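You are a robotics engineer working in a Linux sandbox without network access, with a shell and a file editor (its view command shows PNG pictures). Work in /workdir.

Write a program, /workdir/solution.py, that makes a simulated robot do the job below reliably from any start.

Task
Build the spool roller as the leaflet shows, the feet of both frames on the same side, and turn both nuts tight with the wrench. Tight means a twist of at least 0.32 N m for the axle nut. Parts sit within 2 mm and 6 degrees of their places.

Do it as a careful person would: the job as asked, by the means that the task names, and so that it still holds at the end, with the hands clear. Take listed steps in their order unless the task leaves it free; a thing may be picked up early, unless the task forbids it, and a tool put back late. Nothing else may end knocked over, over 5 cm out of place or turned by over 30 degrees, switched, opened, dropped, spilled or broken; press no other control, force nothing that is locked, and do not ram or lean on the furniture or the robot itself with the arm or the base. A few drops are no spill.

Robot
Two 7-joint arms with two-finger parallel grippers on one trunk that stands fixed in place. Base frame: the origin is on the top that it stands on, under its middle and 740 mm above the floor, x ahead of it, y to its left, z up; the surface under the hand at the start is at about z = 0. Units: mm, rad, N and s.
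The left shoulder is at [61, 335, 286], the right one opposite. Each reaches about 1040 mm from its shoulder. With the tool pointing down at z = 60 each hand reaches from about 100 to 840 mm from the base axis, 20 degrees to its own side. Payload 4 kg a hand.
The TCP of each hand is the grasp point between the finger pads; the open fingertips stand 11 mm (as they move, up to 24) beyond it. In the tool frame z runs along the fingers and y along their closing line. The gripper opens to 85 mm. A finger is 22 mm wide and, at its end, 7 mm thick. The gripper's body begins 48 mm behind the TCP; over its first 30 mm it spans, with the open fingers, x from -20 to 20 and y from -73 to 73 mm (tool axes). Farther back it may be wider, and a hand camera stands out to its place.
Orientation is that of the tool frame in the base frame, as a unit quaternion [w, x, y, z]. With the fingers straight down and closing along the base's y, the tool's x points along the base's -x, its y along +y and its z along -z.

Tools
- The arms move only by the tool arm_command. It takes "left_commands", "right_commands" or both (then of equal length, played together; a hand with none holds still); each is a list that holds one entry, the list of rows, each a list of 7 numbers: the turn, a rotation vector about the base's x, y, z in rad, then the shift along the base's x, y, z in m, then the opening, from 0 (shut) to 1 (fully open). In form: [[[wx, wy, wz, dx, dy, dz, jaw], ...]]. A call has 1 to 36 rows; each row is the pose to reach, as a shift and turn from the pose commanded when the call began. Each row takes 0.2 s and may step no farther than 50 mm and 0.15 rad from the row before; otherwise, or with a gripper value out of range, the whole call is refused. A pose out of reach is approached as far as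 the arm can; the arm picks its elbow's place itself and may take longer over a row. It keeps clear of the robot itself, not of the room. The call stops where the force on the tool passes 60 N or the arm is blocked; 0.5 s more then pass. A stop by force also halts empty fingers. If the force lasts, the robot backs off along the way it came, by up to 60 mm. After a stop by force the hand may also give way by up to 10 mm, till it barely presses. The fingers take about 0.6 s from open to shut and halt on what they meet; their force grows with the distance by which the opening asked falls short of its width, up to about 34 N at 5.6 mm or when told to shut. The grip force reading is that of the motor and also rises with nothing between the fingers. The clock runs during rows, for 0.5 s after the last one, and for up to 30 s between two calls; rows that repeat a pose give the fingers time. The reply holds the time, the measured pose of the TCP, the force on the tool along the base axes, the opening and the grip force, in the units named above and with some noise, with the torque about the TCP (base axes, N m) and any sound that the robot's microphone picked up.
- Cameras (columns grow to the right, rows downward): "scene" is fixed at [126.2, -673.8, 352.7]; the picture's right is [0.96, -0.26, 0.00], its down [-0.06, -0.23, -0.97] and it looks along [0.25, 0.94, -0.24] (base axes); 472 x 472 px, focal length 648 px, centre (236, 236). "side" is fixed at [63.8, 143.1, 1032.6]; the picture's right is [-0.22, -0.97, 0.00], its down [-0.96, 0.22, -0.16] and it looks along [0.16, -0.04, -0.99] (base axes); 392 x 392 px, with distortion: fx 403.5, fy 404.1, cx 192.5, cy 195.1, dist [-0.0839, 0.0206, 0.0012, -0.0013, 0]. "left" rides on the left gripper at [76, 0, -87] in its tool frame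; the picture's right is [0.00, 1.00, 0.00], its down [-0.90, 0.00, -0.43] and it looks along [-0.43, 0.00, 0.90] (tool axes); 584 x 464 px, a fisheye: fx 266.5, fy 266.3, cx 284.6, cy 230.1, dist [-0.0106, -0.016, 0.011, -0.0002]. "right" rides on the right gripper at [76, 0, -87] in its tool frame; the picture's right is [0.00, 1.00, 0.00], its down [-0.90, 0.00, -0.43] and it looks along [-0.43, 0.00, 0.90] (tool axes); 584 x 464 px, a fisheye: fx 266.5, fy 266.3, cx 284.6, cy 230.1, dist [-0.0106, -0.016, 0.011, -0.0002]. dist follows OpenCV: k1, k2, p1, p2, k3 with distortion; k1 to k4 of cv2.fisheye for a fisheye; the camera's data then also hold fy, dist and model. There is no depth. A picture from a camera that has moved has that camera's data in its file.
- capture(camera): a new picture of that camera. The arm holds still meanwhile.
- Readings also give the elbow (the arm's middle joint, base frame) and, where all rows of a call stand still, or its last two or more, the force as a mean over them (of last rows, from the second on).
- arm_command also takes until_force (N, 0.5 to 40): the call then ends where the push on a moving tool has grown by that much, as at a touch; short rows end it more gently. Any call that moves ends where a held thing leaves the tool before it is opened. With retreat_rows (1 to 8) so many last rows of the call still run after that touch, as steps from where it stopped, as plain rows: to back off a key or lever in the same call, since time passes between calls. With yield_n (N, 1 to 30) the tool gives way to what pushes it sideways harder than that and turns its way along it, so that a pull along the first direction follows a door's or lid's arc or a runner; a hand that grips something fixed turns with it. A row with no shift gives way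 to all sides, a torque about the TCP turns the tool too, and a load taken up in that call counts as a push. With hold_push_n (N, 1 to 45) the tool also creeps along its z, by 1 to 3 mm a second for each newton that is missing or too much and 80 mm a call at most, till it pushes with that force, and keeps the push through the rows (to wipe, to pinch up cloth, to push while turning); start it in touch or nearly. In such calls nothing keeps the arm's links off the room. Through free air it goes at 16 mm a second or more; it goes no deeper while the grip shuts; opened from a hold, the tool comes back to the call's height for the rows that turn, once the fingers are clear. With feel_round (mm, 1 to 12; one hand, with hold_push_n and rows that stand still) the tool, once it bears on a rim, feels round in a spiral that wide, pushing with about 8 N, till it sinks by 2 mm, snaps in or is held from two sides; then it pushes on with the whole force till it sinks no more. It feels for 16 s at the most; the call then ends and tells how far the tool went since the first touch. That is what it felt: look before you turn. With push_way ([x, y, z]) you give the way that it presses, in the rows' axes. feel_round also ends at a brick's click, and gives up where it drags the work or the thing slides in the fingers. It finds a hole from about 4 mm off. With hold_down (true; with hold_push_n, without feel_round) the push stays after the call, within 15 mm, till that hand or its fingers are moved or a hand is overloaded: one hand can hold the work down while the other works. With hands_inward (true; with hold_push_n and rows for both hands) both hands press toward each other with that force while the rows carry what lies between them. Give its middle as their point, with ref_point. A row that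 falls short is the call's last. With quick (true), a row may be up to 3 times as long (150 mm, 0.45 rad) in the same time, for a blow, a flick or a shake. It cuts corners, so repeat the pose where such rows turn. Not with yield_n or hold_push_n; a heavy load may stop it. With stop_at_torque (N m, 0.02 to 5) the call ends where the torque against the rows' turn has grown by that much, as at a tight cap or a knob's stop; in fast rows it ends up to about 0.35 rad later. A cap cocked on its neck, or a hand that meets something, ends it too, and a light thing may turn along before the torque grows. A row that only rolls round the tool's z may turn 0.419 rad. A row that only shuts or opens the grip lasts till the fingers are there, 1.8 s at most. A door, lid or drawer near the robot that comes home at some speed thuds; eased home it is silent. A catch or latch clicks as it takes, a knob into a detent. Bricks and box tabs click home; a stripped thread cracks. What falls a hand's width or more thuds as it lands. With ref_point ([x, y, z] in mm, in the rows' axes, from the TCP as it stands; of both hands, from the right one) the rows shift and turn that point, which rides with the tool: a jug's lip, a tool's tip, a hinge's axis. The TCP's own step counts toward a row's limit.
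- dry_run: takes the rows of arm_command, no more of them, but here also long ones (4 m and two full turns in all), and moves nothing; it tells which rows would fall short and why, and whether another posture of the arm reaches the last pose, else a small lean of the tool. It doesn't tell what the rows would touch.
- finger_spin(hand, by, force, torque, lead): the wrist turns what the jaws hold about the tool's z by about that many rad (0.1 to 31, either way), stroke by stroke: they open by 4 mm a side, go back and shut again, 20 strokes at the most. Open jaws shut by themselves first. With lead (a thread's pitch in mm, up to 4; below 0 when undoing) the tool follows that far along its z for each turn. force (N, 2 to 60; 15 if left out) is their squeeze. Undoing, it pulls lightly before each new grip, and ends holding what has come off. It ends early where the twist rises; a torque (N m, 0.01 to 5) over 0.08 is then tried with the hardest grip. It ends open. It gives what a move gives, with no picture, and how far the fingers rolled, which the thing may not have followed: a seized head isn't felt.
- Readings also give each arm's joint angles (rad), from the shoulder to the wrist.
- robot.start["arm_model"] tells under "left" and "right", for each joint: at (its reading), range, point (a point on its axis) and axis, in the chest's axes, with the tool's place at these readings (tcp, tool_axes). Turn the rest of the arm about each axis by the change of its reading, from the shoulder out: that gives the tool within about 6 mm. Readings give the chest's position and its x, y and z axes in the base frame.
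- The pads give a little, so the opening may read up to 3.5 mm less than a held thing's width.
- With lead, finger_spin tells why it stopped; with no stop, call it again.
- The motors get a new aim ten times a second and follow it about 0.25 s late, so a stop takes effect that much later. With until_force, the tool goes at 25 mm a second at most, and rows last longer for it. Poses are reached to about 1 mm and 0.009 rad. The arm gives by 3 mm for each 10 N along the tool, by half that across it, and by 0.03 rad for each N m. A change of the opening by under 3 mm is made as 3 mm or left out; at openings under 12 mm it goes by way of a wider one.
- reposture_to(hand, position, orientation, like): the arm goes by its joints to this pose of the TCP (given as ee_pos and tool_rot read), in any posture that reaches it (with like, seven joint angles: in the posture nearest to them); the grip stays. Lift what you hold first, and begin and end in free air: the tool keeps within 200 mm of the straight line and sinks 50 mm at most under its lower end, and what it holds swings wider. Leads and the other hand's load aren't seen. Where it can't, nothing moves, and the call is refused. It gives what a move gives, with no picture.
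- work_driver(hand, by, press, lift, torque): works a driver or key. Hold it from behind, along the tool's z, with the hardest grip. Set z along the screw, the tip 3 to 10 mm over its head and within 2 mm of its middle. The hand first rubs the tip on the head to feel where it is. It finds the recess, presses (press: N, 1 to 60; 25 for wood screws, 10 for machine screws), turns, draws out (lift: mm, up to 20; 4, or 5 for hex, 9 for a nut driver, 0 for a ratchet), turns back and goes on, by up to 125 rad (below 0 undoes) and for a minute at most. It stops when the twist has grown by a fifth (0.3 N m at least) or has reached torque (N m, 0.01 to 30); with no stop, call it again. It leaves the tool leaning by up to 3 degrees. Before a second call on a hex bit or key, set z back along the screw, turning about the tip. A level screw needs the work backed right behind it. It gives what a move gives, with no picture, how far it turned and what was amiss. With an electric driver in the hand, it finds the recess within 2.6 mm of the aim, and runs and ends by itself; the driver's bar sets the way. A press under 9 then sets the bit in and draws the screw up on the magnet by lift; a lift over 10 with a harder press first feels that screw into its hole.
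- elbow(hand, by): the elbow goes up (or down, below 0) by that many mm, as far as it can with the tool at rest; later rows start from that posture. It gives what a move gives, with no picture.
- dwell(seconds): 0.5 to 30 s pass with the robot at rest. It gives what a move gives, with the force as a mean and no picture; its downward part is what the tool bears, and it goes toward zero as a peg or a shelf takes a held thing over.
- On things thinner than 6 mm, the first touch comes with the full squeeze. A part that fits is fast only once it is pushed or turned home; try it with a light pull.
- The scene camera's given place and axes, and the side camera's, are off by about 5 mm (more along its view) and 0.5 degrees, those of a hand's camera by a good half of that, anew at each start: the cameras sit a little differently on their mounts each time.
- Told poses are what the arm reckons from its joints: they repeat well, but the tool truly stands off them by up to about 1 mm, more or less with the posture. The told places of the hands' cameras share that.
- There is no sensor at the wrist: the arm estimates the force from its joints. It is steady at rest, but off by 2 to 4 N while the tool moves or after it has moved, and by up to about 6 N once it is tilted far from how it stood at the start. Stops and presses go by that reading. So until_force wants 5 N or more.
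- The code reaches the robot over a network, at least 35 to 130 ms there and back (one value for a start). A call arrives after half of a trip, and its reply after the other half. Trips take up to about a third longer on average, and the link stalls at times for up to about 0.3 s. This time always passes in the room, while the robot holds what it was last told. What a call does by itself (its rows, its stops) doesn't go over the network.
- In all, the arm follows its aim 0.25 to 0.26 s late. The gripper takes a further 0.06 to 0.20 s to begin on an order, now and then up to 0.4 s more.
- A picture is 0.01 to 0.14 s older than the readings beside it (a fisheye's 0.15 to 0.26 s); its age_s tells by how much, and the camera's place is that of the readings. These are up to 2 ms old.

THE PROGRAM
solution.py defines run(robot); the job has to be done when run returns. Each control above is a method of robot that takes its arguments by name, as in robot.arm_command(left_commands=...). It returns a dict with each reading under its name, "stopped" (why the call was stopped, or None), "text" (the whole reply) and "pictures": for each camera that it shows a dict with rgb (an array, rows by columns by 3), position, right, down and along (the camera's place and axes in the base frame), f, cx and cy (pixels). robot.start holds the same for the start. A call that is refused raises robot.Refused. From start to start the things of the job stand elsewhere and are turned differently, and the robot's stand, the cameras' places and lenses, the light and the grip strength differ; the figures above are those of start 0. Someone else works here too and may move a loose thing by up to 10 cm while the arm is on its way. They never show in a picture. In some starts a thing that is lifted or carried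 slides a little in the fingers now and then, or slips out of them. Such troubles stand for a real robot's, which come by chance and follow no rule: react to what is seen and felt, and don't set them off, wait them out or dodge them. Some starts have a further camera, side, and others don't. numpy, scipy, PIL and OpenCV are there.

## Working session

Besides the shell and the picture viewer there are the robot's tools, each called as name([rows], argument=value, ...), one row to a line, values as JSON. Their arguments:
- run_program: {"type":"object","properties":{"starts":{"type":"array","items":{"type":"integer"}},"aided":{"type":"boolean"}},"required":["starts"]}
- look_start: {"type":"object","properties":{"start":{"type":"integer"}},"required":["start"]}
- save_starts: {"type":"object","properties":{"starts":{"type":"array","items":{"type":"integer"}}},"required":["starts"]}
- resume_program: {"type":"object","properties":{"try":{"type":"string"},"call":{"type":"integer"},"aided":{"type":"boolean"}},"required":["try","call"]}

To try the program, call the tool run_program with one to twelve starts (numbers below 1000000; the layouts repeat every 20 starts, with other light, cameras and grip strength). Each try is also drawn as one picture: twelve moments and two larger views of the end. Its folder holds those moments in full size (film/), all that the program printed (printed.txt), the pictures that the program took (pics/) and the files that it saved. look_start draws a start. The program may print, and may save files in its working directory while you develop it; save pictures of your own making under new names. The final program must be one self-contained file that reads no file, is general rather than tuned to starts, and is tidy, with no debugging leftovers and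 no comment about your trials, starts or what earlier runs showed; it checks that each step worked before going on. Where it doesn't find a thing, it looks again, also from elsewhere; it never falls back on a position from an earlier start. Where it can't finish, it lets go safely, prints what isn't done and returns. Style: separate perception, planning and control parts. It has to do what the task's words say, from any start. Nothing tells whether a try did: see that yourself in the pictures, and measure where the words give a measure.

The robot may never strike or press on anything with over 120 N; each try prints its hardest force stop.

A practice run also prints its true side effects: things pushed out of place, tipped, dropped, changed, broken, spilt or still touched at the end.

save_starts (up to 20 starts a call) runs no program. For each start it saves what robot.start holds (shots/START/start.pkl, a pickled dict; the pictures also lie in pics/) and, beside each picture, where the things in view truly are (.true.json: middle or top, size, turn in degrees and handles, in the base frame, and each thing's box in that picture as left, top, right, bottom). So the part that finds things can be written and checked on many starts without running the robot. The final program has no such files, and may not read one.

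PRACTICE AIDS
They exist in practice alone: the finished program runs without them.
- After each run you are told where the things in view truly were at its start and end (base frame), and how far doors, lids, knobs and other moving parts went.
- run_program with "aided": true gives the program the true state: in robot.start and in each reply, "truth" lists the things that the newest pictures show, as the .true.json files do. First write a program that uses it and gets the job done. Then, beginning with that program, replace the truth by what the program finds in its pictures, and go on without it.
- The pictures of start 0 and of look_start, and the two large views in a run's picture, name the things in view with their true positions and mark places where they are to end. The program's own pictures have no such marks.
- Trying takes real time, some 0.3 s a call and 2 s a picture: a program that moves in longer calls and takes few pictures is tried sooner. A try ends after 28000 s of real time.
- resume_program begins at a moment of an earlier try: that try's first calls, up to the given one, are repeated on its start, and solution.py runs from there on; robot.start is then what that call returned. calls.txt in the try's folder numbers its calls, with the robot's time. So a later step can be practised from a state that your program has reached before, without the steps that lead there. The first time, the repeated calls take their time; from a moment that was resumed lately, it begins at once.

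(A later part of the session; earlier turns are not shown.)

```bash
cd /workdir; cat src/c_planning.py
```

```text
# ======================================================================================
# Planning
# ======================================================================================

TRAVEL_FLOOR = AXLE_TIP + 14        # between two places the hand and its load stay above this
LOOK_FLOOR = 96.0                   # the fingertips' height for a look at a part: above a standing roller
LOWEST_OVER_AXLE = AXLE_TIP - 42    # the TCP's height at which an axle between the fingers nears the palm
ROW_SHIFT, ROW_TURN = 45.0, 0.13
YAWS = np.arange(24) * 15 * DEG
LEANS = np.array([0, 8, -8, 16, -16, 24, -24, 32, -32]) * DEG
PAD_OFFSETS = (0, 4, -4, 7, -7)
WOUND_UP, UNWOUND = 325 * DEG, 25 * DEG      # the hand's roll at either end of a stroke on a nut
FLAT = 60 * DEG                     # from one flat of a nut to the next
STROKE = 58 * DEG                   # the longest pull of the spanner
JAW_CLEAR = 21.0                    # drawn back so far, its jaw is clear of the nut
SAG = {ROLLER: 6, SPANNER: 10}      # by how much these may come to hang lower than they were taken
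CAMERA_PLACE = np.array([76.0, 0.0, -87.0])


@dataclass(eq=False)
class Pose:
    """A pose of the tool: fingers down and turned by yaw. A tilt leans the hand toward that yaw, camera on top."""
    place: np.ndarray
    yaw: float
    tilt: float = 0.0

    @cached_property
    def axes(self):
        return turn_z(self.yaw) @ turn_y(self.tilt) @ np.diag([-1.0, 1.0, -1.0])

    @staticmethod
    def of(place, axes):
        return Pose(place, heading(axes[:, 1]) - np.pi / 2, np.arctan2(axes[2, 0], -axes[2, 2]))

    @staticmethod
    def putting(local, point, yaw, tilt=0.0):
        """The pose that brings a point of the tool frame to a point of the base frame."""
        return Pose(point - Pose(point, yaw, tilt).axes @ local, yaw, tilt)

    def to_world(self, points):
        return np.asarray(points, float) @ self.axes.T + self.place

    def lowest(self, points):
        return self.to_world(points)[:, 2].min()

    def shifted(self, by):
        return replace(self, place=self.place + by)

    def at(self, z):
        return replace(self, place=at_height(self.place, z))

    def turned(self, angle, pivot):
        return Pose(pivot + turn_z(angle) @ (self.place - pivot), self.yaw + angle, self.tilt)


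def line(start, goal, step=ROW_SHIFT):
    """Poses, one for each row, on the straight way to the goal."""
    shift, spin, lean = goal.place - start.place, wrap(goal.yaw - start.yaw), goal.tilt - start.tilt
    count = int(max(np.linalg.norm(shift) / step, np.hypot(spin, lean) / ROW_TURN)) + 1
    return [Pose(start.place + s * shift, start.yaw + s * spin, start.tilt + s * lean)
            for s in np.arange(1, count + 1) / count]


class Limb:
    """What one arm can reach with its elbow up."""

    # Least and greatest value, and the distance from them at which the strain begins.
    LIMITS = np.array([(262, 722, 45),                  # from the shoulder to the wrist
                       (0.25, 1.9, 0.2),                # the wrist's bend
                       (-2.6, 2.6, 0.6),                # the forearm's twist
                       (20 * DEG, 340 * DEG, 0.2),      # the hand's roll
                       (240, np.inf, 20),               # from the shoulder to the wrist, seen from above
                       (175, np.inf, 40),               # the same from the other arm's shoulder
                       (55, np.inf, 50)])               # how far the wrist is ahead of the shoulder

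    def __init__(self, model, chest):
        shoulder, elbow, wrist = np.array(model["point"])[[1, 3, 5]]
        self.shoulder = shoulder + chest
        self.upper, self.fore, self.hand = np.linalg.norm(np.diff([shoulder, elbow, wrist, model["tcp"]], axis=0), axis=1)

    def span(self, pose):
        return pose.place - self.hand * pose.axes[:, 2] - self.shoulder

    def posture(self, pose):
        span, (_, closing, fingers) = self.span(pose), pose.axes.T
        length, side = np.linalg.norm(span), unit(np.cross(UP, span))
        drop = np.arccos(np.clip((self.fore ** 2 + length ** 2 - self.upper ** 2) / (2 * self.fore * length), -1, 1))
        forearm = turn(side * drop) @ unit(span)
        hinge = unit(np.cross(forearm, fingers))
        return np.array([length, np.arccos(np.clip(forearm @ fingers, -1, 1)),
                         np.arctan2(np.cross(side, hinge) @ forearm, side @ hinge),
                         np.arctan2(np.cross(closing, hinge) @ fingers, closing @ hinge) % (2 * np.pi),
                         np.hypot(*span[:2]), np.hypot(span[0], span[1] + 2 * self.shoulder[1]), span[0]])

    def roll(self, pose):
        return self.posture(pose)[3]

    def strain(self, pose):
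        """Zero well inside the limits, one at a limit and infinite beyond."""
        spare = np.min((self.posture(pose)[:, None] - self.LIMITS[:, :2]) * [1, -1], axis=1) / self.LIMITS[:, 2]
        return np.sum(np.maximum(1 - spare, 0) ** 2) if spare.min() >= 0 else np.inf

    def swing(self, start, roll, goal):
        """Poses on the way to the goal that takes the wrist round the shoulder and keeps the roll in its range."""
        ends = []
        for pose, near in ((start, roll), (goal, self.roll(goal))):
            span = self.span(pose)
            bearing = heading(span)
            ends.append([np.hypot(*span[:2]), bearing, pose.place[2], near + wrap(pose.yaw - bearing - near), pose.tilt])

        def between(share):
            radius, bearing, z, spin, tilt = np.array([1 - share, share]) @ ends
            wrist = self.shoulder + radius * way(bearing)
            return Pose.putting([0, 0, -self.hand], wrist, bearing + spin, tilt).at(z)

        samples = [between(share) for share in np.linspace(0, 1, 9)]
        rows = max(max(np.linalg.norm(b.place - a.place) / ROW_SHIFT, np.hypot(b.yaw - a.yaw, b.tilt - a.tilt) / ROW_TURN)
                   for a, b in zip(samples, samples[1:]))
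        return [between(share) for share in np.linspace(0, 1, int(8 * rows) + 2)]

    def rest(self):
        """High and out to its own side, clear of the other arm."""
        bearing = np.sign(self.shoulder[1]) * 35 * DEG
        return Pose(at_height(self.shoulder + 330 * way(bearing), 520), bearing + np.pi)


def skin(boxes, step):
    """Points all over the faces of boxes."""
    points = []
    for ranges in boxes:
        grid = np.stack(np.meshgrid(*(np.linspace(a, b, int((b - a) / step) + 2) for a, b in ranges)), axis=-1)
        outer = np.ones(grid.shape[:3], bool)
        outer[1:-1, 1:-1, 1:-1] = False
        points.append(grid[outer])
    return np.vstack(points)


@lru_cache(maxsize=64)
def hand_points(width, opening):
    """The fingers as they sweep from one opening to the other, and the bulk behind: links, cameras and wrist."""
    boxes = finger_boxes(width, opening)
    behind = [((55, 100), (-25, 25), (-115, -66)), ((36, 60), (-14, 14), (-128, -92)), ((30, 75), (-47, 47), (-175, -138)),
              ((-52, -28), (-26, 26), (-122, -79)), ((-42, 42), (-44, 44), (-140, -96)), ((-48, 46), (-46, 46), (-320, -140))]
    return skin(boxes[:4], 3), np.vstack([skin(boxes[4:], 8), skin(behind, 12)])


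class Relief:
    """The height of all that stands on the table, on a grid of 1 mm round the board."""

    SIZE = 1100

    def __init__(self, scene, pillars, without=None, axle=None):
        self.origin = np.round(scene.board.place[:2]) - self.SIZE // 2
        self.points = np.dstack([np.moveaxis(np.indices((self.SIZE,) * 2), 0, 2) + self.origin, np.zeros((self.SIZE,) * 2)])
        self.heights = scene.leaflet.heights(self.points) if scene.leaflet else np.zeros((self.SIZE,) * 2)
        for body in scene.bodies(without):
            for prism in body.kind.solid:
                self.raise_to(body, prism)
        for middle, radius, height in [*pillars, *([(axle, 19, 0)] if axle is not None else [])]:
            cv2.circle(self.heights, [int(k) for k in self.cells(middle)[::-1]], radius, height, -1)
        self.widened = {}
        self.unseen = np.clip(beyond_board(scene.board, self.points) - 120, 0, 150)      # room for other things

    def cells(self, points):
        return np.clip(np.round(points[..., :2] - self.origin).astype(int), 0, self.SIZE - 1)

    def raise_to(self, body, prism, far=1e6):
        corners = body.to_world(prism.corners)
        low, high = self.cells(corners.min(axis=0)), self.cells(corners.max(axis=0)) + 1
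        window = self.heights[low[0]:high[0], low[1]:high[1]]
        eye = at_height(corners.mean(axis=0), far)
        rays = unit(self.points[low[0]:high[0], low[1]:high[1]].reshape(-1, 3) - eye)
        np.maximum(window, (far + body.entry(eye, rays, [prism]) * rays[:, 2]).reshape(window.shape), out=window)

    def lift(self, points, margin):
        """How far the points must rise to clear all that lies within a margin of them."""
        if margin not in self.widened:
            kernel = cv2.getStructuringElement(cv2.MORPH_ELLIPSE, (2 * margin + 1,) * 2)
            heights = np.maximum(self.heights, self.unseen) if margin > 4 else self.heights
            self.widened[margin] = cv2.dilate(heights.astype(np.float32), kernel)
        return np.max(self.widened[margin][tuple(self.cells(points).T)] - points[:, 2])

    def room(self, pose, width, opening, rise=0.0):
        """A cost for how narrow it is for the hand, and the pose raised by what it needs, up to rise."""
        fingers, bulk = (pose.to_world(points) for points in hand_points(round(width), round(opening)))
        if self.lift(bulk, 6) < -3:
            for margin, cost in ((4, 0), (2, 0.4), (1, 1.5), (0, 4)):
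                lift = max(self.lift(fingers, margin) + 1.3, 0)
                if lift <= rise:
                    return cost + 0.3 * lift, pose.shifted(lift * UP)
        return np.inf, pose

    def free_spots(self, radius):
        """Points of the board with at least so much level room round them, each with that room."""
        level = (abs(self.heights - BOARD_TOP) < 0.5).astype(np.uint8)
        room = cv2.distanceTransform(level, cv2.DIST_L2, 5)[::15, ::15]
        return list(zip(self.points[::15, ::15][room >= radius] + BOARD_TOP * UP, room[room >= radius]))


@dataclass
class Hold:
    """Where the fingers may take a part: a point of it that lies so deep between them, and the hand's choices."""
    point: np.ndarray
    depth: float
    width: float
    yaws: np.ndarray
    tilts: np.ndarray = field(default_factory=lambda: LEANS)
    offsets: tuple = (0,)
    cost: float = 0.0       # by which it is worse than the part's best hold


def holds(part):
    kind, both_ways = part.kind, np.array([0, np.pi])
    if not part.upright:
        along = heading(part.axes[:, 2]) + both_ways
        if kind is ROLLER:
            return [Hold(part.place, 12, 30, along, np.arange(-60, 61, 6) * DEG),
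                    Hold(part.place, 10, kind.height, along + np.pi / 2),
                    *(Hold(part.to_world([0, 0, z]), 12, 30, along, np.arange(-54, 55, 6) * DEG, cost=2) for z in (-16, 16))]
        return [Hold(part.place, 5, kind.width * np.cos(aslant) + kind.height * abs(np.sin(aslant)), along + aslant,
                     offsets=(*PAD_OFFSETS, 9, -9, 10.5, -10.5), cost=min(6 * abs(np.sin(2 * aslant)), 3))
                for aslant in np.array([0, -7, 7, -15, 15, -45, 45, -75, 75, 90]) * DEG]
    if kind is SPANNER:
        return [Hold(on_spanner(part, station), depth, width, handle_heading(part) + both_ways, cost=cost + 3 * (depth < 9))
                for station, width, cost in ((92, kind.width, 0), (80, 12.5, 1), (68, 12, 2)) for depth in (9, 3.5)]
    if kind is SIDE_FRAME:
        return [Hold(part.to_world([0, -5, 4]), 6.5, kind.width, part.yaw + both_ways)]
    top = part.place + kind.height / 2 * UP
    if kind is ROLLER:
        return [Hold(top, 20, kind.width, YAWS)]
    return [Hold(top, 6, kind.width, part.yaw + YAWS[::4] if kind is NUT else YAWS, offsets=PAD_OFFSETS)]


def opening_for(width):
    return min(8 + 1.12 * width, 85.0)


def standing_tilts(held):
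    """The hand's tilts at which a held part will stand when it is let go, the best first."""
    sideways, along = held.axes[[0, 2], 2]
    standing = wrap(np.arctan2(-sideways, along) - 40 * DEG, np.pi) + 40 * DEG
    low_corner = held.kind is SPACER and held.place[0] < 1       # there it nearly touches the board when let go
    rights_itself = (43 if low_corner else 3) * DEG
    tilts = sorted({np.clip(standing, -45 * DEG, most * DEG) for most in (62, 55, 48)}, reverse=True)
    return [tilt for tilt in tilts if abs(held.axes[1, 2]) < 0.3 and abs(standing - tilt) < rights_itself
            and Pose(np.zeros(3), 0, tilt).to_world(held.place - 12 * UP)[2] < 10]


def squared_up(spacer, yaw, width):
    """A lying spacer between pads that have closed to this width: they hold it by its ends, or by its barrel."""
    return replace(spacer, axes=turn_z(yaw + 90 * DEG * (width < 10.5)) @ turn_y(90 * DEG))


@dataclass
class Grasp:
    arm: object
    pose: Pose
    width: float
    held: Body          # the part in the tool frame
    direct: bool        # whether it can go on to its seat from this grasp
    stands: bool        # whether it can be put down upright
    cost: float


class Planner:
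    """Chooses arms, poses and ways that are in reach and clear of what the scene holds."""

    def __init__(self, scene, arms):
        self.scene, self.arms = scene, arms
        self.pillars = [(np.zeros(2), 58, 2000)] + [(arm.limb.shoulder, 52, 2000) for arm in arms]
        self.shunned = []       # poses at which something went wrong

    def relief(self, without=None, axle=None):
        return Relief(self.scene, self.pillars, without, axle)

    def effort(self, arm, pose, rise=0.0):
        """What it costs this arm to get to a pose, and from there up by so much."""
        cost = arm.limb.strain(pose) + arm.limb.strain(pose.shifted(rise * UP))
        if np.isinf(cost):
            return cost
        cost += sum(3 for bad in self.shunned if apart(bad.place, pose.place) < 30 and abs(wrap(bad.yaw - pose.yaw)) < 0.7)
        return cost + 0.2 * abs(arm.limb.roll(pose) - arm.roll) + 1.5 * arm.resting + 1.5 * (not arm.calibrated)

    @staticmethod
    def cheapest(options, what, place=None):
        """The choice of least cost among tuples that begin with their cost."""
        cost, *choice = min(options, key=lambda option: option[0], default=(np.inf,))
        if np.isinf(cost):
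            raise NoRoom(what, place)
        return choice

    def route(self, arm, goal, opening):
        """Poses from where the arm is up to a safe height, across, and down to the goal."""
        load = [arm.held.corners() + SAG.get(arm.held.kind, 0) * UP] if arm.held else []
        points = np.vstack([*hand_points(round(opening), round(opening)), *load])
        relief, frame = self.relief(), self.scene.frame.place
        hubs = [Pose(frame, heading(frame - arm.limb.shoulder) + roll) for roll in (arm.roll, arm.limb.roll(goal))]
        for stops in ([arm.pose, goal], [arm.pose, *hubs, goal]):
            z = max(max(relief.lift(pose.to_world(points), 6) + 12, TRAVEL_FLOOR - pose.lowest(points))
                    for pose in self.swings(arm, [stop.at(0) for stop in stops])[1:])
            if z < 500:
                across = self.swings(arm, [stop.at(max(z, stop.place[2])) for stop in stops])
                up = line(arm.pose, across[0]) + across[:1] if z > arm.place[2] + 3 else []
                down = across[-1:] + line(across[-1], goal, 30) if z > goal.place[2] + 3 else [goal]
                return up + across[1:] + down
        raise Trouble("found no way past the robot's own body")

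    @staticmethod
    def swings(arm, stops):
        poses = [stops[0]]
        for k, stop in enumerate(stops[1:]):
            poses += arm.limb.swing(poses[-1], arm.limb.roll(poses[-1]) if k else arm.roll, stop)[1:]
        return poses

    def lookout(self, arms, eye, yaw=None):
        """An arm and a pose that bring its camera to a point, or as near to it as is in reach."""
        relief, options = self.relief(), []
        for arm, facing, nearer in itertools.product(arms, YAWS, (0, 40, -40, 80, -80, 130, -130, 200)):
            pose = Pose.putting(CAMERA_PLACE, eye - nearer * unit(at_height(eye - arm.limb.shoulder, 0)), facing)
            cost = self.effort(arm, pose) + abs(nearer) / 30 + (0 if yaw is None else 1.5 * abs(wrap(facing - yaw)))
            if cost < np.inf:
                options.append((cost + relief.room(pose, 0, 85)[0], arm, pose))
        return self.cheapest(options, "look there")

    def over(self, grasp):
        """A pose straight above a grasp from which to look at the part."""
        fingers = hand_points(round(grasp.width), round(opening_for(grasp.width)))[0]
        return grasp.pose.shifted(max(LOOK_FLOOR - grasp.pose.lowest(fingers), 45) * UP)

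    def grasps(self, part, relief):
        for hold, arm in itertools.product(holds(part), self.arms):
            for yaw, tilt in itertools.product(hold.yaws, hold.tilts):
                pad = np.array([0, 0, finger_reach(hold.width) - hold.depth])
                effort = self.effort(arm, Pose.putting(pad, hold.point, yaw, tilt), TRAVEL_FLOOR - BOARD_TOP)
                for offset in hold.offsets if effort < np.inf else ():
                    pose = Pose.putting(pad + [offset, 0, 0], hold.point, yaw, tilt)
                    narrow, pose = relief.room(pose, hold.width, opening_for(hold.width), 2.5 + 3 * abs(np.sin(tilt)))
                    if narrow < np.inf:
                        yield self.rate(arm, pose, hold.width, part, offset, effort + narrow + hold.cost)

    def grasp(self, part, seat=None):
        """The best grasp for a part: one that takes it to its seat, else one that takes it to a better place."""
        grasps = sorted(self.grasps(part, self.relief(without=part)), key=lambda grasp: grasp.cost)
        bare = seat and self.relief(without=part, axle=seat.place)
        for grasp in grasps[:60]:
            if not (seat and grasp.direct) or min(cost for cost, _ in self.seatings(grasp, seat, bare)) < np.inf:
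                return grasp
        if grasps and abs(grasps[0].pose.tilt) > 10 * DEG:
            return replace(grasps[0], direct=False)
        raise NoRoom(f"take the {part.kind.name}", (seat if grasps else part).place)

    @staticmethod
    def rate(arm, pose, width, part, offset, cost):
        held = part.within(pose)
        stands = bool(standing_tilts(held))
        direct = part.upright and (part.kind is not NUT or (pose.tilt == 0 and offset == 0))
        if part.kind is ROLLER and stands and not part.upright:
            cost += 3 * abs(abs(pose.tilt) - 50 * DEG)
        else:
            cost += 6 * abs(pose.tilt) + 0.12 * abs(offset + 7 * (stands and not part.upright))
        if part.kind is SPANNER:
            cost += 12 * abs(pose.tilt) + 12 * (held.place[0] < 0)      # the jaw belongs on the camera's side
        return Grasp(arm, pose, width, held, direct, stands, cost + (0 if direct else 5 if stands else 10))

    def seatings(self, grasp, seat, relief):
        """Poses that have the held part on its seat, or as low over it as the palm allows, with their costs."""
        held, tilt, opening = grasp.held, grasp.pose.tilt, opening_for(grasp.width)
        fixed_yaw = seat.yaw - held.carried_by(Pose(seat.place, 0, tilt)).yaw
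        for yaw in {SIDE_FRAME: [fixed_yaw], SPANNER: fixed_yaw + YAWS[::4]}.get(held.kind, YAWS):
            pose = Pose.putting(held.place, seat.place, yaw, tilt)
            pose = pose.at(max(pose.place[2], LOWEST_OVER_AXLE))
            cost = self.effort(grasp.arm, pose, TRAVEL_FLOOR - pose.lowest(held.corners()))
            if cost < np.inf:
                cost += relief.room(pose, grasp.width, opening, 3)[0] + self.next_step_cost(grasp, pose, seat, relief)
            yield cost, pose

    def next_step_cost(self, grasp, pose, seat, relief):
        """A nut needs a long first stroke. The spanner needs room to turn, and best comes along the frame, which tips least so."""
        limb, kind = grasp.arm.limb, grasp.held.kind
        if kind is NUT:
            return abs(limb.roll(pose) - WOUND_UP)
        if kind is SPANNER:
            handle = np.array([on_spanner(grasp.held, station) for station in range(-10, 130, 4)])
            approach = grasp.held.carried_by(pose).yaw
            swept = [pose.turned(-angle, seat.place).shifted(-back * way(approach - angle))
                     for angle in np.linspace(-0.1, STROKE + 0.1, 6) for back in (0, JAW_CLEAR)]
            return 3 * abs(np.sin(approach - self.scene.frame.yaw)) + max(
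                np.inf if relief.lift(p.to_world(handle), 16) > 0
                else limb.strain(p) + relief.room(p, grasp.width, grasp.width + 16)[0] for p in swept)
        return 0.0

    def seating(self, grasp, seat):
        options = self.seatings(grasp, seat, self.relief(axle=seat.place))
        return self.cheapest(options, f"bring the {grasp.held.kind.name} to its place", seat.place)[0]

    def set_downs(self, grasp, tilt, stands, relief):
        """Poses at this tilt that have the held part just over a free spot of the board, the best first."""
        arm, held = grasp.arm, grasp.held
        size = np.linalg.norm(held.kind.corners[:, :2] if stands else held.kind.corners, axis=1).max()
        fingers = hand_points(round(grasp.width), round(opening_for(grasp.width)))[0]
        level = Pose(np.zeros(3), 0, tilt)
        bottom = min(level.lowest(held.corners()), level.lowest(fingers) - 1.5)
        spots = [(-min(room, size + 45) / 10 + abs(apart(spot, arm.limb.shoulder) - 480) / 150
                  + max(190 - apart(spot, self.scene.frame.place), 0) / 30 * (held.kind is ROLLER), spot)
                 for spot, room in relief.free_spots(min(size + 8, 42))]
        options = []
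        for rank, (worth, spot) in enumerate(sorted(spots, key=lambda s: s[0])):
            for yaw in YAWS if rank < 60 or len(options) < 10 else ():
                pose = Pose.putting(held.place, spot, yaw, tilt).at(BOARD_TOP - bottom)
                cost = worth + self.effort(arm, pose, TRAVEL_FLOOR - BOARD_TOP)
                if cost < np.inf and relief.lift(pose.to_world(held.corners()), 4) < 1:
                    cost += relief.room(pose, grasp.width, opening_for(grasp.width), 1)[0]
                    options += [(cost, pose)] * bool(cost < np.inf)
        return [pose for _, pose in sorted(options, key=lambda option: option[0])]

    def laying_down(self, grasp):
        """A pose in which to let the held part go, upright if that can be, and how the part will rest there."""
        held, relief = replace(grasp.held, score=0.0), self.relief()
        if held.kind in (SPANNER, SIDE_FRAME):      # these go back on their rests
            pose = self.back_on_rests(grasp)
            part = held.carried_by(pose)
            if self.effort(grasp.arm, pose, TRAVEL_FLOOR - BOARD_TOP) < np.inf and relief.lift(part.corners(), 2) < 7:
                return pose, part
        for tilt in standing_tilts(held):
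            for pose in self.set_downs(grasp, tilt, True, relief)[:1]:
                part = held.carried_by(pose)
                return pose, Body(held.kind, at_height(part.place, BOARD_TOP + held.kind.height / 2), turn_z(part.yaw))
        poses = self.set_downs(grasp, grasp.pose.tilt, False, relief)
        if not poses:
            raise NoRoom(f"put the {held.kind.name} down", None)
        pose = next((pose for pose in poses[:150] if self.can_stand_up(held.carried_by(pose), relief)), poses[0])
        return pose, held.carried_by(pose)

    def back_on_rests(self, grasp):
        held, tilt = grasp.held, grasp.pose.tilt
        home, level = self.scene.holder(held.kind, held.kind.holders[0]), held.carried_by(Pose(np.zeros(3), 0, tilt))
        if held.kind is SPANNER:        # either side up
            return Pose.putting(on_spanner(held, 80), on_spanner(home, 80), handle_heading(home) - handle_heading(level), tilt)
        return Pose.putting(held.place, home.place, home.yaw - level.yaw, tilt)

    def can_stand_up(self, part, relief):
        """Whether a lying part can be taken so that it stands when it is put down, even if it rolls a little."""
        rolled = (replace(part, place=part.place + aside * np.cross(UP, part.axes[:, 2])) for aside in (0, -8, 8))
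        return all(any(grasp.stands and grasp.cost < 12 for grasp in self.grasps(body, relief)) for body in rolled)

    def at_axle(self, point, opening, tilt, cost_of):
        """An arm and a pose in which the fingertips, astride an axle, are at this point of it."""
        relief, options = self.relief(axle=point), []
        edge = np.array([-11.0 * (tilt > 0), 0, finger_reach(opening)])
        for arm, yaw in itertools.product(self.arms, YAWS):
            pose = Pose.putting(edge, point, yaw, tilt)
            cost = self.effort(arm, pose, TRAVEL_FLOOR - point[2])
            if cost < np.inf:
                options.append((cost + cost_of(arm, pose) + relief.room(pose, opening, opening + 12)[0], arm, pose))
        return self.cheapest(options, "reach the part on the axle", point)

    def pushing(self, point, opening, tilt):
        """Under load the arm yields along its reach: the pads should lie that way."""
        return self.at_axle(point, opening, tilt, lambda arm, pose: abs(np.sin(pose.yaw - heading(point - arm.limb.shoulder))))

    def spinning(self, point):
        """At a nut the wrist needs room to roll both ways."""
        return self.at_axle(point, NUT.width, 0, lambda arm, pose: 3 * abs(arm.limb.roll(pose) - WOUND_UP + 1.5 * FLAT))

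    def pinching(self, point, width, yaw):
        """The fingers close along the line that they would at this yaw."""
        return self.at_axle(point, width, 0, lambda arm, pose: 10 * abs(np.sin(pose.yaw - yaw)))
```

```bash
cd /workdir; cat dev/mock.py; cat dev/z_dev.py
```

```text
"""kinematic mock with flat rendering, for logic tests"""
from ds import *
import time,traceback
S=globals(); src(S,'a-e'); DRIFT=0
KN={'axle spacer':SPACER,'flanged roller':ROLLER}
COL={'board':(205,170,120),'axle frame':(60,190,180),'side frame':(60,90,220),'spacer':(225,205,50),'roller':(240,130,30),'bearing':(140,140,145),'nut':(150,150,158),'spanner':(150,150,158)}
def layout(s,rng):
    th={}
    for f in glob.glob(f'/workdir/shots/{s}/pics/*.true.json'):
        for t in json.load(open(f))['things']: th[(t['name'],tuple(t.get('centre',[0])))]=t
    if s<12 and os.path.exists(f'/workdir/runs/008_start{100+s}/truth.pkl'):
        for t in views008(S,100+s)[2]:
            if not any(k[0]==t['name'] and apart(k[1],t['centre'])<5 for k in th): th[(t['name'],tuple(t['centre']))]=t
    T=list(th.values()); af=[t for t in T if t['name']=='axle frame'][0]; yaw=af['yaw']*DEG
    c=np.array(af['centre'])+turn_z(yaw)@[0,9,0]; sc=Scene()
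    sc.board=Body(BOARD,at_height(c,7),turn_z(yaw)); sc.frame=Body(AXLE_FRAME,at_height(c,18),turn_z(yaw))
    for k in (BEARING,NUT,SIDE_FRAME,SPANNER): sc.loose+=[sc.holder(k,h) for h in k.holders]
    for t in T:
        if t['name'] in KN:
            k=KN[t['name']]; p=np.array(t['centre']); A=np.eye(3)
            if abs(t['tilt']-90)<45:
                A=turn_z((t['yaw']+(90 if k is SPACER else 0))*DEG)@turn_y(t['tilt']*DEG)
                if k is SPACER: p[2]=6.5 if p[2]<10 else 20.5
            sc.loose.append(Body(k,p,A))
    while len(sc.parts(SPACER))<4: sc.loose.append(Body(SPACER,at_height(sc.board.to_world([-307,88,0]),4),np.eye(3)))
    lf=[t for t in T if 'leaflet' in t['name']]
    if lf: a=lf[0]['yaw']*DEG; back=way(a+np.pi/2); sc.leaflet=Slope(at_height(lf[0]['centre'],0)-back*(96.5-0),back,1.73,210)
    else: back=way(yaw+np.pi/2); sc.leaflet=Slope(at_height(c,0)+150*back,back,1.73,210)
    for r in sc.parts(ROLLER):
        if not r.upright:
            d=max((r.corners()-sc.leaflet.foot)@back-r.corners()[:,2]/1.73)
            if d>0: sc.leaflet.foot=sc.leaflet.foot+back*d
    return sc
class Mock:
    class Refused(Exception): pass
    def __init__(s,n,seed=0,chaos=0):
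        s.rng=np.random.default_rng(seed); s.sc=layout(n,s.rng); st=pickle.load(open(f'/workdir/shots/{n}/start.pkl','rb')); s.chaos=chaos
        s.t=0; s.calls=0; s.pics=0; s.H={}; s.on={0:[],1:[]}; s.tight={}; s.warned=set(); s.turned={}
        for h in('left','right'):
            R=Rotation.from_quat(np.roll(st[h+'_tool_rot'],-1)).as_matrix()
            s.H[h]=dict(p=np.array(st[h+'_ee_pos']),R=R,w=85.,held=None,limb=Limb(st['arm_model'][h],st['chest position']),tq=0.)
        s.pic={h:dict(st['pictures'][h]) for h in s.H}; s.start=dict(st); s.start.update(s.reply()); s.start['pictures']={h:s.shot(h,False) for h in s.H}
    def pose(s,h): d=s.H[h]; return Pose(d['p'],heading(d['R'][:,1])-np.pi/2,np.arctan2(d['R'][2,0],-d['R'][2,2]))
    def reply(s,stopped=None):
        r={'stopped':stopped,'t':round(s.t,1),'text':''}
        for h,d in s.H.items():
            j=(d['limb'].roll(s.pose(h))-np.pi)*(1 if h=='right' else -1)
            r.update({h+'_ee_pos':d['p']+s.rng.normal(0,.1,3),h+'_tool_rot':np.roll(Rotation.from_matrix(d['R']).as_quat(),1).round(3),h+'_gripper_width':d['w'],h+'_wrist_force':[0,0,0],h+'_wrist_torque':[0,0,d['tq']],h+'_joint angles':[0]*6+[j],h+'_finger_force':0})
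        return r
    def warn(s,m):
        if m[:14] not in s.warned: print('   !!',m,'t',round(s.t))
        s.warned.add(m[:14])
    def axle(s,p):
        for i,x in enumerate(AXLE_X):
            if apart(s.sc.frame.to_world([x,0,0]),p)<1.6: return i
    def stack(s,i,b):
        L=[o for o in s.on[i] if o is not b]; n=len(L); return STEPS[n][1]
    def rest_z(s,b):
        if b.kind is SIDE_FRAME and s.axle(b.to_world([50,0,0])) is not None: return 112
        i=s.axle(b.place)
        if b.kind is SPANNER and any(apart(s.sc.frame.to_world([x,0,0]),b.place)<20 for x in AXLE_X): return 119
        if i is not None and b.kind is NUT: return 127.25-1.25*s.turned.get(i,0)/6.283
        if i is None and b.kind is NUT and b.place[2]>120 and any(apart(s.sc.frame.to_world([x,0,0]),b.place)<9 for x in AXLE_X): return 129.25
        if i is not None: return s.stack(i,b)
        if b.kind is SPANNER and apart(b.place,s.sc.holder(SPANNER,SPANNER.holders[0]).place)<3: return 28
        if any(apart(s.sc.frame.to_world([x,0,0]),b.place)<9 for x in AXLE_X) and b.place[2]>120: return 126+b.kind.height/2
        if any(apart(s.sc.holder(b.kind,h).place,b.place)<2 for h in b.kind.holders): return b.kind.holders[0][2]
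        return b.place[2]-b.corners()[:,2].min()+(14 if beyond_board(s.sc.board,b.place)<1.5 else 0)
    def drop(s,b,far=0):
        if far:
            R=Relief(s.sc,[],without=b); sp=[p for p,r in R.free_spots(20 if b.kind in(SPACER,NUT,BEARING) else 42) if apart(p,b.place)<far]
            if not sp: return
            b.place=at_height(sp[s.rng.integers(len(sp))],50)
        if abs(b.axes[2,2])>0.75: b.axes=turn_z(b.yaw)
        i=s.axle(b.place); ax=[0,1] if b.kind is SIDE_FRAME and s.rest_z(b)==112 else [] if i is None or b.kind is SPANNER else [i]
        for k in ax:
            if b not in s.on[k]: s.on[k].append(b)
        if ax and b.kind is not SIDE_FRAME: b.place=at_height(s.sc.frame.to_world([AXLE_X[i],0,0]),b.place[2])
        b.place=at_height(b.place,max(b.place[2],125) if ax and b.kind is BEARING else s.rest_z(b))
    def arm_command(s,until_force=None,stop_at_torque=None,ref_point=None,**k):
        (key,(rows,)),=k.items(); h=key.split('_')[0]; d=s.H[h]; s.calls+=1; s.t+=.6
        if not 1<=len(rows)<=36: raise s.Refused('rows')
        p0,R0=d['p'].copy(),d['R'].copy(); last=np.zeros(6); ref=np.zeros(3) if ref_point is None else np.array(ref_point)
        for r in rows:
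            r=np.array(r); dw=turn_vector(turn(r[:3])@turn(last[:3]).T); ds=np.linalg.norm(r[3:6]-last[3:6])*1000
            roll=np.linalg.norm(np.cross(unit(dw),d['R'][:,2]))<.02 and ds<.01
            if ds>50 or np.linalg.norm(dw)>(.419 if roll else .15) or not 0<=r[6]<=1: raise s.Refused(f'step {ds} {dw}')
            last=r[:6]; s.t+=max(.2,ds/25 if until_force else 0); rho=d['limb'].roll(s.pose(h)); zb=d['p'][2]
            d['p']=p0+ref+r[3:6]*1000-turn(r[:3])@ref; d['R']=turn(r[:3])@R0; P=s.pose(h); q=d['limb'].posture(P)
            if not(245<q[0]<733) or not 10*DEG<q[3]<350*DEG or abs(q[3]-rho)>1: s.warn(f'reach {h} {q} {P}')
            w=r[6]*85; b=d['held']
            if b and w>d['w']: d['held']=None; s.drop(b[0]); b=None
            if not b and w<d['w']:
                for o in s.sc.loose:
                    c=(o.corners()-P.place)@P.axes; m=(abs(c[:,0])<11)&(c[:,2]<finger_reach(20))&(c[:,2]>-12)
                    l=(o.place-P.place)@P.axes
                    if o.kind is SPANNER: l=min(((on_spanner(o,q)-P.place)@P.axes for q in range(40,120,4)),key=lambda l:abs(l[0]))
                    ok=abs(l[1])<8 and abs(l[0])<11 and c[:,2].min()<finger_reach(20)-2 and c[:,2].max()>0 and not(o.kind not in (NUT,) and any(o in v for v in s.on.values()))
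                    if ok:
                        ww={SPANNER:13.2,SIDE_FRAME:18}.get(o.kind,32 if o.kind is ROLLER and not o.upright and np.ptp(c[:,1])<45 else np.ptp(c[:,1]))
                        if w<ww: b=d['held']=(o,o.within(P)); b[1].place[1]=np.round(l[1]/5)*5*(o.kind is SIDE_FRAME); d['w']=ww; break
            if not b: d['w']=w
            stop=None
            if b:
                o=b[0]; n=b[1].carried_by(P); o.place,o.axes=n.place,n.axes; i=s.axle(o.place)
                if o.kind is NUT and i is not None and o.place[2]<128.5:
                    s.turned[i]=s.turned.get(i,0)-dw[2]
                    if s.turned[i]>38: s.turned[i]=38; stop='torque'
                if o.kind is SPANNER and i is not None and o.place[2]<123:
                    nut=s.on[i][-1]; s.wr=getattr(s,'wr',{}); s.wr[i]=s.wr.get(i,0)-dw[2]; d['tq']=2*max(s.wr[i]-.5-.7*i,0)*1.3; s.tight[i]=round(max(s.tight.get(i,0),d['tq']/2),2); nut.axes=turn_z(dw[2])@nut.axes
                    if abs(wrap(nut.yaw-o.yaw,FLAT))>5*DEG: s.warn('jaw askew %.1f'%(wrap(nut.yaw-o.yaw,FLAT)/DEG))
                else: d['tq']=0
                z=s.rest_z(o)
                if o.place[2]<z-.01 and d['p'][2]<zb-.01:
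                    if until_force: d['p'][2]+=z-o.place[2]; o.place[2]=z; stop='force'
                    elif o.place[2]<z-7: s.warn(f'unguarded {o.kind.name}')
                if s.chaos and o.place[2]>140 and s.rng.random()<s.chaos*.01 and o.kind not in(SIDE_FRAME,SPANNER):
                    print('   ~ slip',o.kind.name); d['held']=None; d['w']=0; s.drop(o,130); return s.reply('slipped')
            else:
                e=P.to_world([-11*(P.tilt>.1),0,finger_reach(d['w'])]); i=s.axle(e)
                if i is not None and d['w']<(24 if s.on[i] and s.on[i][-1].kind is ROLLER else 12) and s.on[i]:
                    o=s.on[i][-1]; low=126 if d['w']<8 else (s.rest_z(o) if o.kind is NUT else s.stack(i,o))+o.kind.height/2
                    if e[2]<low:
                        d['p'][2]+=low-e[2]; e[2]=low; stop='force'
                        if not until_force: s.warn('unguarded push')
                    o.place[2]=min(o.place[2],e[2]-o.kind.height/2)
            if P.place[2]<300:
                f,u=(s.pose(h).to_world(x[::3]) for x in hand_points(round(d['w']),round(d['w']))); pts=np.vstack([f,u])
                if (s.sc.leaflet.heights(pts,265)>pts[:,2]).any(): s.warn('hits leaflet/table')
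                for o in s.sc.bodies():
                    if b and o is b[0] or (o.kind is not BOARD and apart(o.place,P.place)>250): continue
                    l=o.to_local(pts[pts[:,2]<127])
                    for pr in o.kind.solid:
                        if len(l) and (np.max(l@pr.normals.T-pr.offsets,axis=1)<-.7).any(): s.warn(f'hits {o.kind.name} {P}')
            if stop: return s.reply(stop)
        if s.chaos and not d['held'] and 110<d['p'][2]<130 and s.rng.random()<.05*s.chaos:
            o=min(s.sc.loose,key=lambda o:apart(o.place,d['p']))
            if not any(o in v for v in s.on.values()) and o.kind not in(SIDE_FRAME,SPANNER): print('   ~ moved',o.kind.name); s.drop(o,100)
        return s.reply()
    def finger_spin(s,hand,by,force=15,lead=0,torque=None):
        d=s.H[hand]; i=s.axle(d['p']); s.calls+=1; s.t+=by*4
        if i is None or not s.on[i] or s.on[i][-1].kind is not NUT: return s.reply('the grip shut on nothing')
        o=s.on[i][-1]; t=min(by,38-s.turned.get(i,0)); s.turned[i]=s.turned.get(i,0)+t; o.place[2]=s.rest_z(o); d['p'][2]-=t*lead/6.283; d['w']=21.
        P=s.pose(hand); d['R']=turn_z(1.5-d['limb'].roll(P))@d['R']
        return s.reply('it turns too hard, or the strokes slip' if t<by else None)
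    def dwell(s,seconds): s.t+=seconds+.1; s.calls+=1; return s.reply()
    def shot(s,h,draw=True):
        d=s.H[h]; A=np.array([[0,1,0],[-.9033,0,-.429],[-.429,0,.9033]])@d['R'].T
        pic=dict(s.pic[h],position=d['p']+d['R']@CAMERA_PLACE,right=A[0],down=A[1],along=A[2])
        if not draw: return pic
        v=View(pic,d['p'],d['w'],Mount(pic,d['p'],d['R'])); im=np.full((464*2,584*2,3),(150,155,160),np.uint8); jobs=[]
        def add(b,pr,col,bias=0):
            o=pr.outline; n=np.maximum((np.linalg.norm(np.roll(o,-1,0)-o,axis=1)/15).astype(int),1)
            o=np.vstack([a+(c-a)*np.arange(k)[:,None]/k for a,c,k in zip(o,np.roll(o,-1,0),n)])
            W=b.to_world(np.vstack([np.c_[o,o[:,0]*0+z] for z in(pr.low,pr.high)]))
            if (unit(W-v.eye)@v.axes[2]).max()>.3: jobs.append((W[:,2].max()+bias-100*(pr is PLANK),W,col))
        for b in s.sc.bodies():
            for pr in b.kind.solid if b.kind is not SPANNER else b.kind.seen:
                if pr in AXLES:
                    for z in range(4,108,4): add(b,disc(4,z,z+4,pr.outline[:,0].mean()),(130,130,135),-.1)
                elif b.kind is ROLLER and pr.high-pr.low>50:
                    add(b,pr,(225,120,28))
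                else: add(b,pr,(60,60,60) if pr in NEST or pr in FIXTURES else COL[b.kind.name],-3*(pr in NEST))
            if b.kind is BEARING: add(b,b.kind.seen[0],(150,45,50),.01); add(b,b.kind.holes[0],(140,140,145),.02)
            if b.kind is SPANNER: add(b,b.kind.holes[0],COL['board'],.02)
            if b.kind is SPACER and b.upright: add(b,disc(4.2,4,4),(110,95,30),.02)
        for pr in v.hand[0].kind.solid[:6]: add(v.hand[0],pr,(30,30,30),-17 if pr.high>15 else 0)
        for _,W,col in sorted(jobs,key=lambda j:j[0]):
            cv2.fillConvexPoly(im,cv2.convexHull(np.round((v.project(W)*2+.5)*16).astype(np.int32)),col,cv2.LINE_8,4)
        pic['rgb']=cv2.resize(im,(584,464),interpolation=cv2.INTER_AREA); return pic
    def capture(s,camera): s.pics+=1; s.last=s.shot(camera); return {'pictures':{camera:s.last}}
if __name__=='__main__':
    chaos=float(os.environ.get('CHAOS',0))
    for n in [int(a) for a in sys.argv[1:]]:
        m=Mock(n%20,n,chaos); find_leaflet=lambda v,b:replace(m.sc.leaflet,half_width=255); t0=time.time(); print('== layout',n,flush=True)
        _pick=Job.pick; log=[]
        def pick(self,part,g): log.append(f'{g.arm.side[0]}:{part.kind.name[:4]}{"" if g.direct else "*"}'+(f'/{g.pose.tilt/DEG:.0f}' if g.pose.tilt else '')); _pick(self,part,g)
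        Job.pick=pick
        if 'hooked' not in S:
            hooked=1; _g=Planner.grasp; _h=Scene.height_over; _i=Scene.in_hand
            def g_(self,part,seat=None):
                try: return _g(self,part,seat)
                except Trouble: print('   fail',part.kind.name,part.place,part.axes[:,2],min(m.sc.parts(part.kind),key=lambda o:apart(o.place,part.place)).place); raise
            def h_(self,seat,view): h=_h(self,seat,view); log.append('h-' if h is None else 'h%.1f'%h); return h
            def i_(self,held,view):
                r=held; t=[d['held'][1] for d in m.H.values() if d['held']][0]; log.append('i%.1f>%.1f'%(np.linalg.norm((held.place-t.place)[:2]),np.linalg.norm((r.place-t.place)[:2]))); return r
            Planner.grasp=g_; Scene.height_over=h_; Scene.in_hand=i_
        try: run(m)
        except SystemExit: pass
        except Exception: traceback.print_exc()
        Job.pick=_pick
        if hasattr(m,'last'): cv2.imwrite('/workdir/pics/mock.png',m.last['rgb'][...,::-1])
        print('  ',' '.join(log)); print('   t %.0f calls %d pics %d cpu %.0f'%(m.t,m.calls,m.pics,time.time()-t0),[[round(b.place[2]) for b in v] for v in m.on.values()],m.tight,flush=True)
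# ---- development hooks
import os, sys, pickle, time, traceback
np.set_printoptions(precision=2, suppress=True, linewidth=250)
START = int(os.getcwd().split('start')[-1].split('_')[0]) if 'start' in os.getcwd() else 0
DEV = dict(t=0, job=None, truth=[], looks=[], line=[], recov=0, calls=0)
LOG = open('log.txt', 'w', buffering=1)
def log(*a): print('%6.1f' % DEV['t'], *a, file=LOG)
def brief(s): DEV['line'].append(s); log('##', s)
def chain():
    f, out = sys._getframe(2), []
    while f and len(out) < 4:
        n = f.f_code.co_name
        if n not in ('follow', 'move', 'play', 'w', '<listcomp>') and not n.startswith('_'): out.append(n)
        f = f.f_back
    return '<'.join(out)
class Abort(Exception): pass
T0 = time.time(); WALL = 125 * 60
_read, _play = Arm.read, Arm.play
def _pl(self, rows, **o):
    DEV['aim'] = self.aim + rows[-1][1]; _play(self, rows, **o)
Arm.play = _pl
def _r(self, reply):
    DEV['t'] = reply.get('t', 0); DEV['calls'] += 1; _read(self, reply); p = self.pose; DEV['reply'] = reply
    extra = [l for l in reply.get('text', '').split('\n') if l and not l.startswith(('t:', 'left_', 'right_', 'chest', 'stopped', 'truth'))]
    log(self.side[0], chain(), self.place, 'y%.1f t%.1f r%.0f' % (p.yaw / DEG, p.tilt / DEG, self.roll / DEG), 'd', np.round(self.place - DEV.get('aim', self.place), 1), 'F', self.force, 'T', self.torque, 'w', self.width, (self.stopped or '')[:90], extra or '', 'W%.0f' % (time.time() - T0))
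    if time.time() - T0 > WALL: raise Abort()
Arm.read = _r
def snap(b): return b and (b.kind.name, b.place.copy(), b.axes.copy(), b.score)
def _look(self):
    self.read(self.robot.dwell(seconds=0.5)); r = self.robot.capture(camera=self.side); pic = r['pictures'][self.side]
    tr = r.get('truth') or []; DEV['truth'] = tr['things'] if isinstance(tr, dict) else tr; sc = DEV['job'].scene
    DEV['looks'].append(dict(side=self.side, t=DEV['t'], why=chain(), tcp=self.place, w=self.width, pic={k: v for k, v in pic.items() if k != 'rgb'}, mount=dict(self.mount.__dict__),
        frame=snap(sc.frame), board=snap(sc.board), loose=[snap(b) for b in sc.loose], mounted=[snap(b) for b in sc.mounted], held=snap(self.held), truth=DEV['truth'], leaflet=sc.leaflet and sc.leaflet.__dict__))
    pickle.dump(DEV['looks'], open('looks.pkl', 'wb')); log('look', len(DEV['looks']) - 1)
    return View(pic, self.place, self.width, self.mount)
Arm.look = _look
TN = {'spacer': 'axle spacer', 'roller': 'flanged roller', 'bearing': 'skate bearing', 'nut': 'axle nut', 'side frame': 'side frame', 'spanner': 'spanner', 'axle frame': 'axle frame'}
def vs(b):
    c = b.to_world([*on_handle([76.5, 0]), 0] if b.kind is SPANNER else [0, -9 if b.kind in (SIDE_FRAME, AXLE_FRAME) else 0, 52 * (b.kind is AXLE_FRAME)])
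    T = [t for t in DEV['truth'] if t['name'] == TN[b.kind.name]]
    t = min(T, key=lambda t: np.linalg.norm(c - t['centre']), default=None)
    return f'{b.kind.name} {b.place} {"up" if b.upright else "lying"} s{b.score:.2f}' + (f' truth-est {t["centre"] - c} tilt {t["tilt"]}' if t else '')
def wrapm(cls, name, after):
    f = getattr(cls, name)
    def w(self, *a, **k):
        r = f(self, *a, **k); after(self, r, *a); return r
    setattr(cls, name, w)
wrapm(Scene, 'look_again', lambda s, r, p, v: log('look_again', r and vs(r), r and 'moved %.1f' % apart(r.place, p.place)) or ((r is None or apart(r.place, p.place) > 6) and brief('MOVED(%s)' % (r and round(apart(r.place, p.place))))))
wrapm(Scene, 'refit_frame', lambda s, r, *a: log('refit', r, vs(s.frame), 'yaw %.2f' % (s.frame.yaw / DEG)) or (r or brief('NOFRAME')))
wrapm(Scene, 'in_hand', lambda s, r, h, v: log('in_hand', h.place, '->', r.place, 'yaw%.1f' % (r.yaw / DEG), vs(r.carried_by(v.hand[0]))) or (np.linalg.norm(r.place - h.place) > 1.5 and brief('HAND%.1f' % np.linalg.norm(r.place - h.place))))
wrapm(Scene, 'height_over', lambda s, r, seat, v: log('height', vs(replace(seat.carried_by(s.frame)))) or brief('h-' if r is None else 'h%.1f' % r))
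wrapm(Job, 'survey', lambda s, r: [log('part', vs(b)) for b in s.scene.loose] and log(s.scene.leaflet) or brief('found%d%s' % (len(s.scene.loose), '' if s.scene.leaflet else ' NOLEAFLET')))
wrapm(Job, 'calibrate', lambda s, r, v: log('mount', s.arm.mount.place, turn_vector(s.arm.mount.told_axes.T @ s.arm.mount.axes) / DEG))
wrapm(Job, 'feel_for', lambda s, r, g, below: brief('PROBE-') if r is None else apart(r.place, g.place) > 0.1 and brief('PROBE%.1f' % apart(r.place, g.place)))
wrapm(Job, 'push_home', lambda s, r, *a: brief('f%.1f' % r))
wrapm(Job, 'feel_tip', lambda s, r, g: log('feel_tip %.2f' % (r.place[2] - g.place[2])))
wrapm(Job, 'feel_nut', lambda s, r, *a: brief('n-' if r is None else 'n%.1f' % r))
wrapm(Arm, 'spin_down', lambda s, r, a: log('spin', a, DEV['reply']['text'][:400].split('\n')[0], '|', s.stopped) or brief('spin%.0f%s' % (a, 'S' if r else '')))
def facts(tag):
    log('FACTS', tag, ' '.join('%s%s y%.0f t%.0f' % (t['name'].split()[-1 if 'nut' in t['name'] else 0], np.array(t['centre']), t['yaw'], t['tilt']) for t in DEV['truth'] if t['name'] in ('axle nut', 'spanner', 'axle frame', 'side frame')))
wrapm(Job, 'stroke', lambda s, r, *a: brief('%s%.2f' % ('TIGHT' if r else 'flat', DEV.pop('peak', 0))))
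def _tw(s, r, pose):
    DEV['peak'] = max(DEV.get('peak', 0), r); log('TWIST %.2f = T %.2f lag %.3f' % (r, s.torque[2], wrap(s.pose.yaw - s.aimed.yaw)), 'yaw %.1f' % (s.pose.yaw / DEG))
wrapm(Arm, 'twist_at', _tw)
def _lu(s, r, seat):
    top, nut = r; n = nut.carried_by(top); log('LINE_UP top', top.place, '%.1f s%.2f' % (top.yaw / DEG, top.score), 'nut', n.place, '%.1f' % (n.yaw / DEG), 'held', s.arm.held.place); facts('line_up')
wrapm(Job, 'line_up', _lu)
def _fn(s, r, top0, nut, back):
    top = r[0]; jaw = s.arm.held.carried_by(s.arm.pose)
    log('FOLLOW back', back, r[1], 'top', top.place, '%.1f s%.2f' % (top.yaw / DEG, top.score), 'miss', jaw.to_local(nut.carried_by(top).place) - [back, 0, -JAW_LIFT], 'jaw', jaw.place, '%.1f' % (jaw.yaw / DEG)); facts('follow')
wrapm(Job, 'follow_nut', _fn)
wrapm(Job, 'slide_on', lambda s, r, *a: r or brief('OFF'))
_nof = nut_on_frame
def nut_on_frame(nut, view, others):
    r = _nof(nut, view, others); log('nut_on_frame', r and (r.place, round(r.yaw / DEG, 1))); r or brief('NONUT'); return r
wrapm(Job, 'centre_roller', lambda s, r, *a: brief('CENTRE'))
wrapm(Arm, 'press', lambda s, r, *a: log('press ended %.2f' % r))
_pick = Job.pick
def _p(self, part, g):
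    brief(f'|{g.arm.side[0]}{part.kind.name[:4]}{"" if g.direct else "*"}' + (f'/{g.pose.tilt / DEG:.0f}' if g.pose.tilt else '')); log('grasp', g.pose, g.held.place, g.cost); _pick(self, part, g)
Job.pick = _p
_recover = Job.recover
def _rec(self, trouble):
    brief(f'[{trouble}]'); DEV['recov'] += 1
    if DEV['recov'] > MAX_RECOV: raise Abort()
    _recover(self, trouble)
Job.recover = _rec
_init = Job.__init__
def _i(self, robot): DEV['job'] = self; _init(self, robot)
Job.__init__ = _i
MAX_RECOV = 5
_run, _print = run, print
def print(*a, **k): _print(*a, **k) if k else log('PRINT', *a) or (a[0].startswith('Trying') or brief(a[0][:70]))
def run(robot):
    t0 = time.time()
    try: _run(robot)
    except Abort: brief('ABORT')
    except Exception: brief(traceback.format_exc()[-700:])
    _print(' '.join(DEV['line']), 't=%.0f wall=%.0f' % (DEV['t'], time.time() - t0))
```

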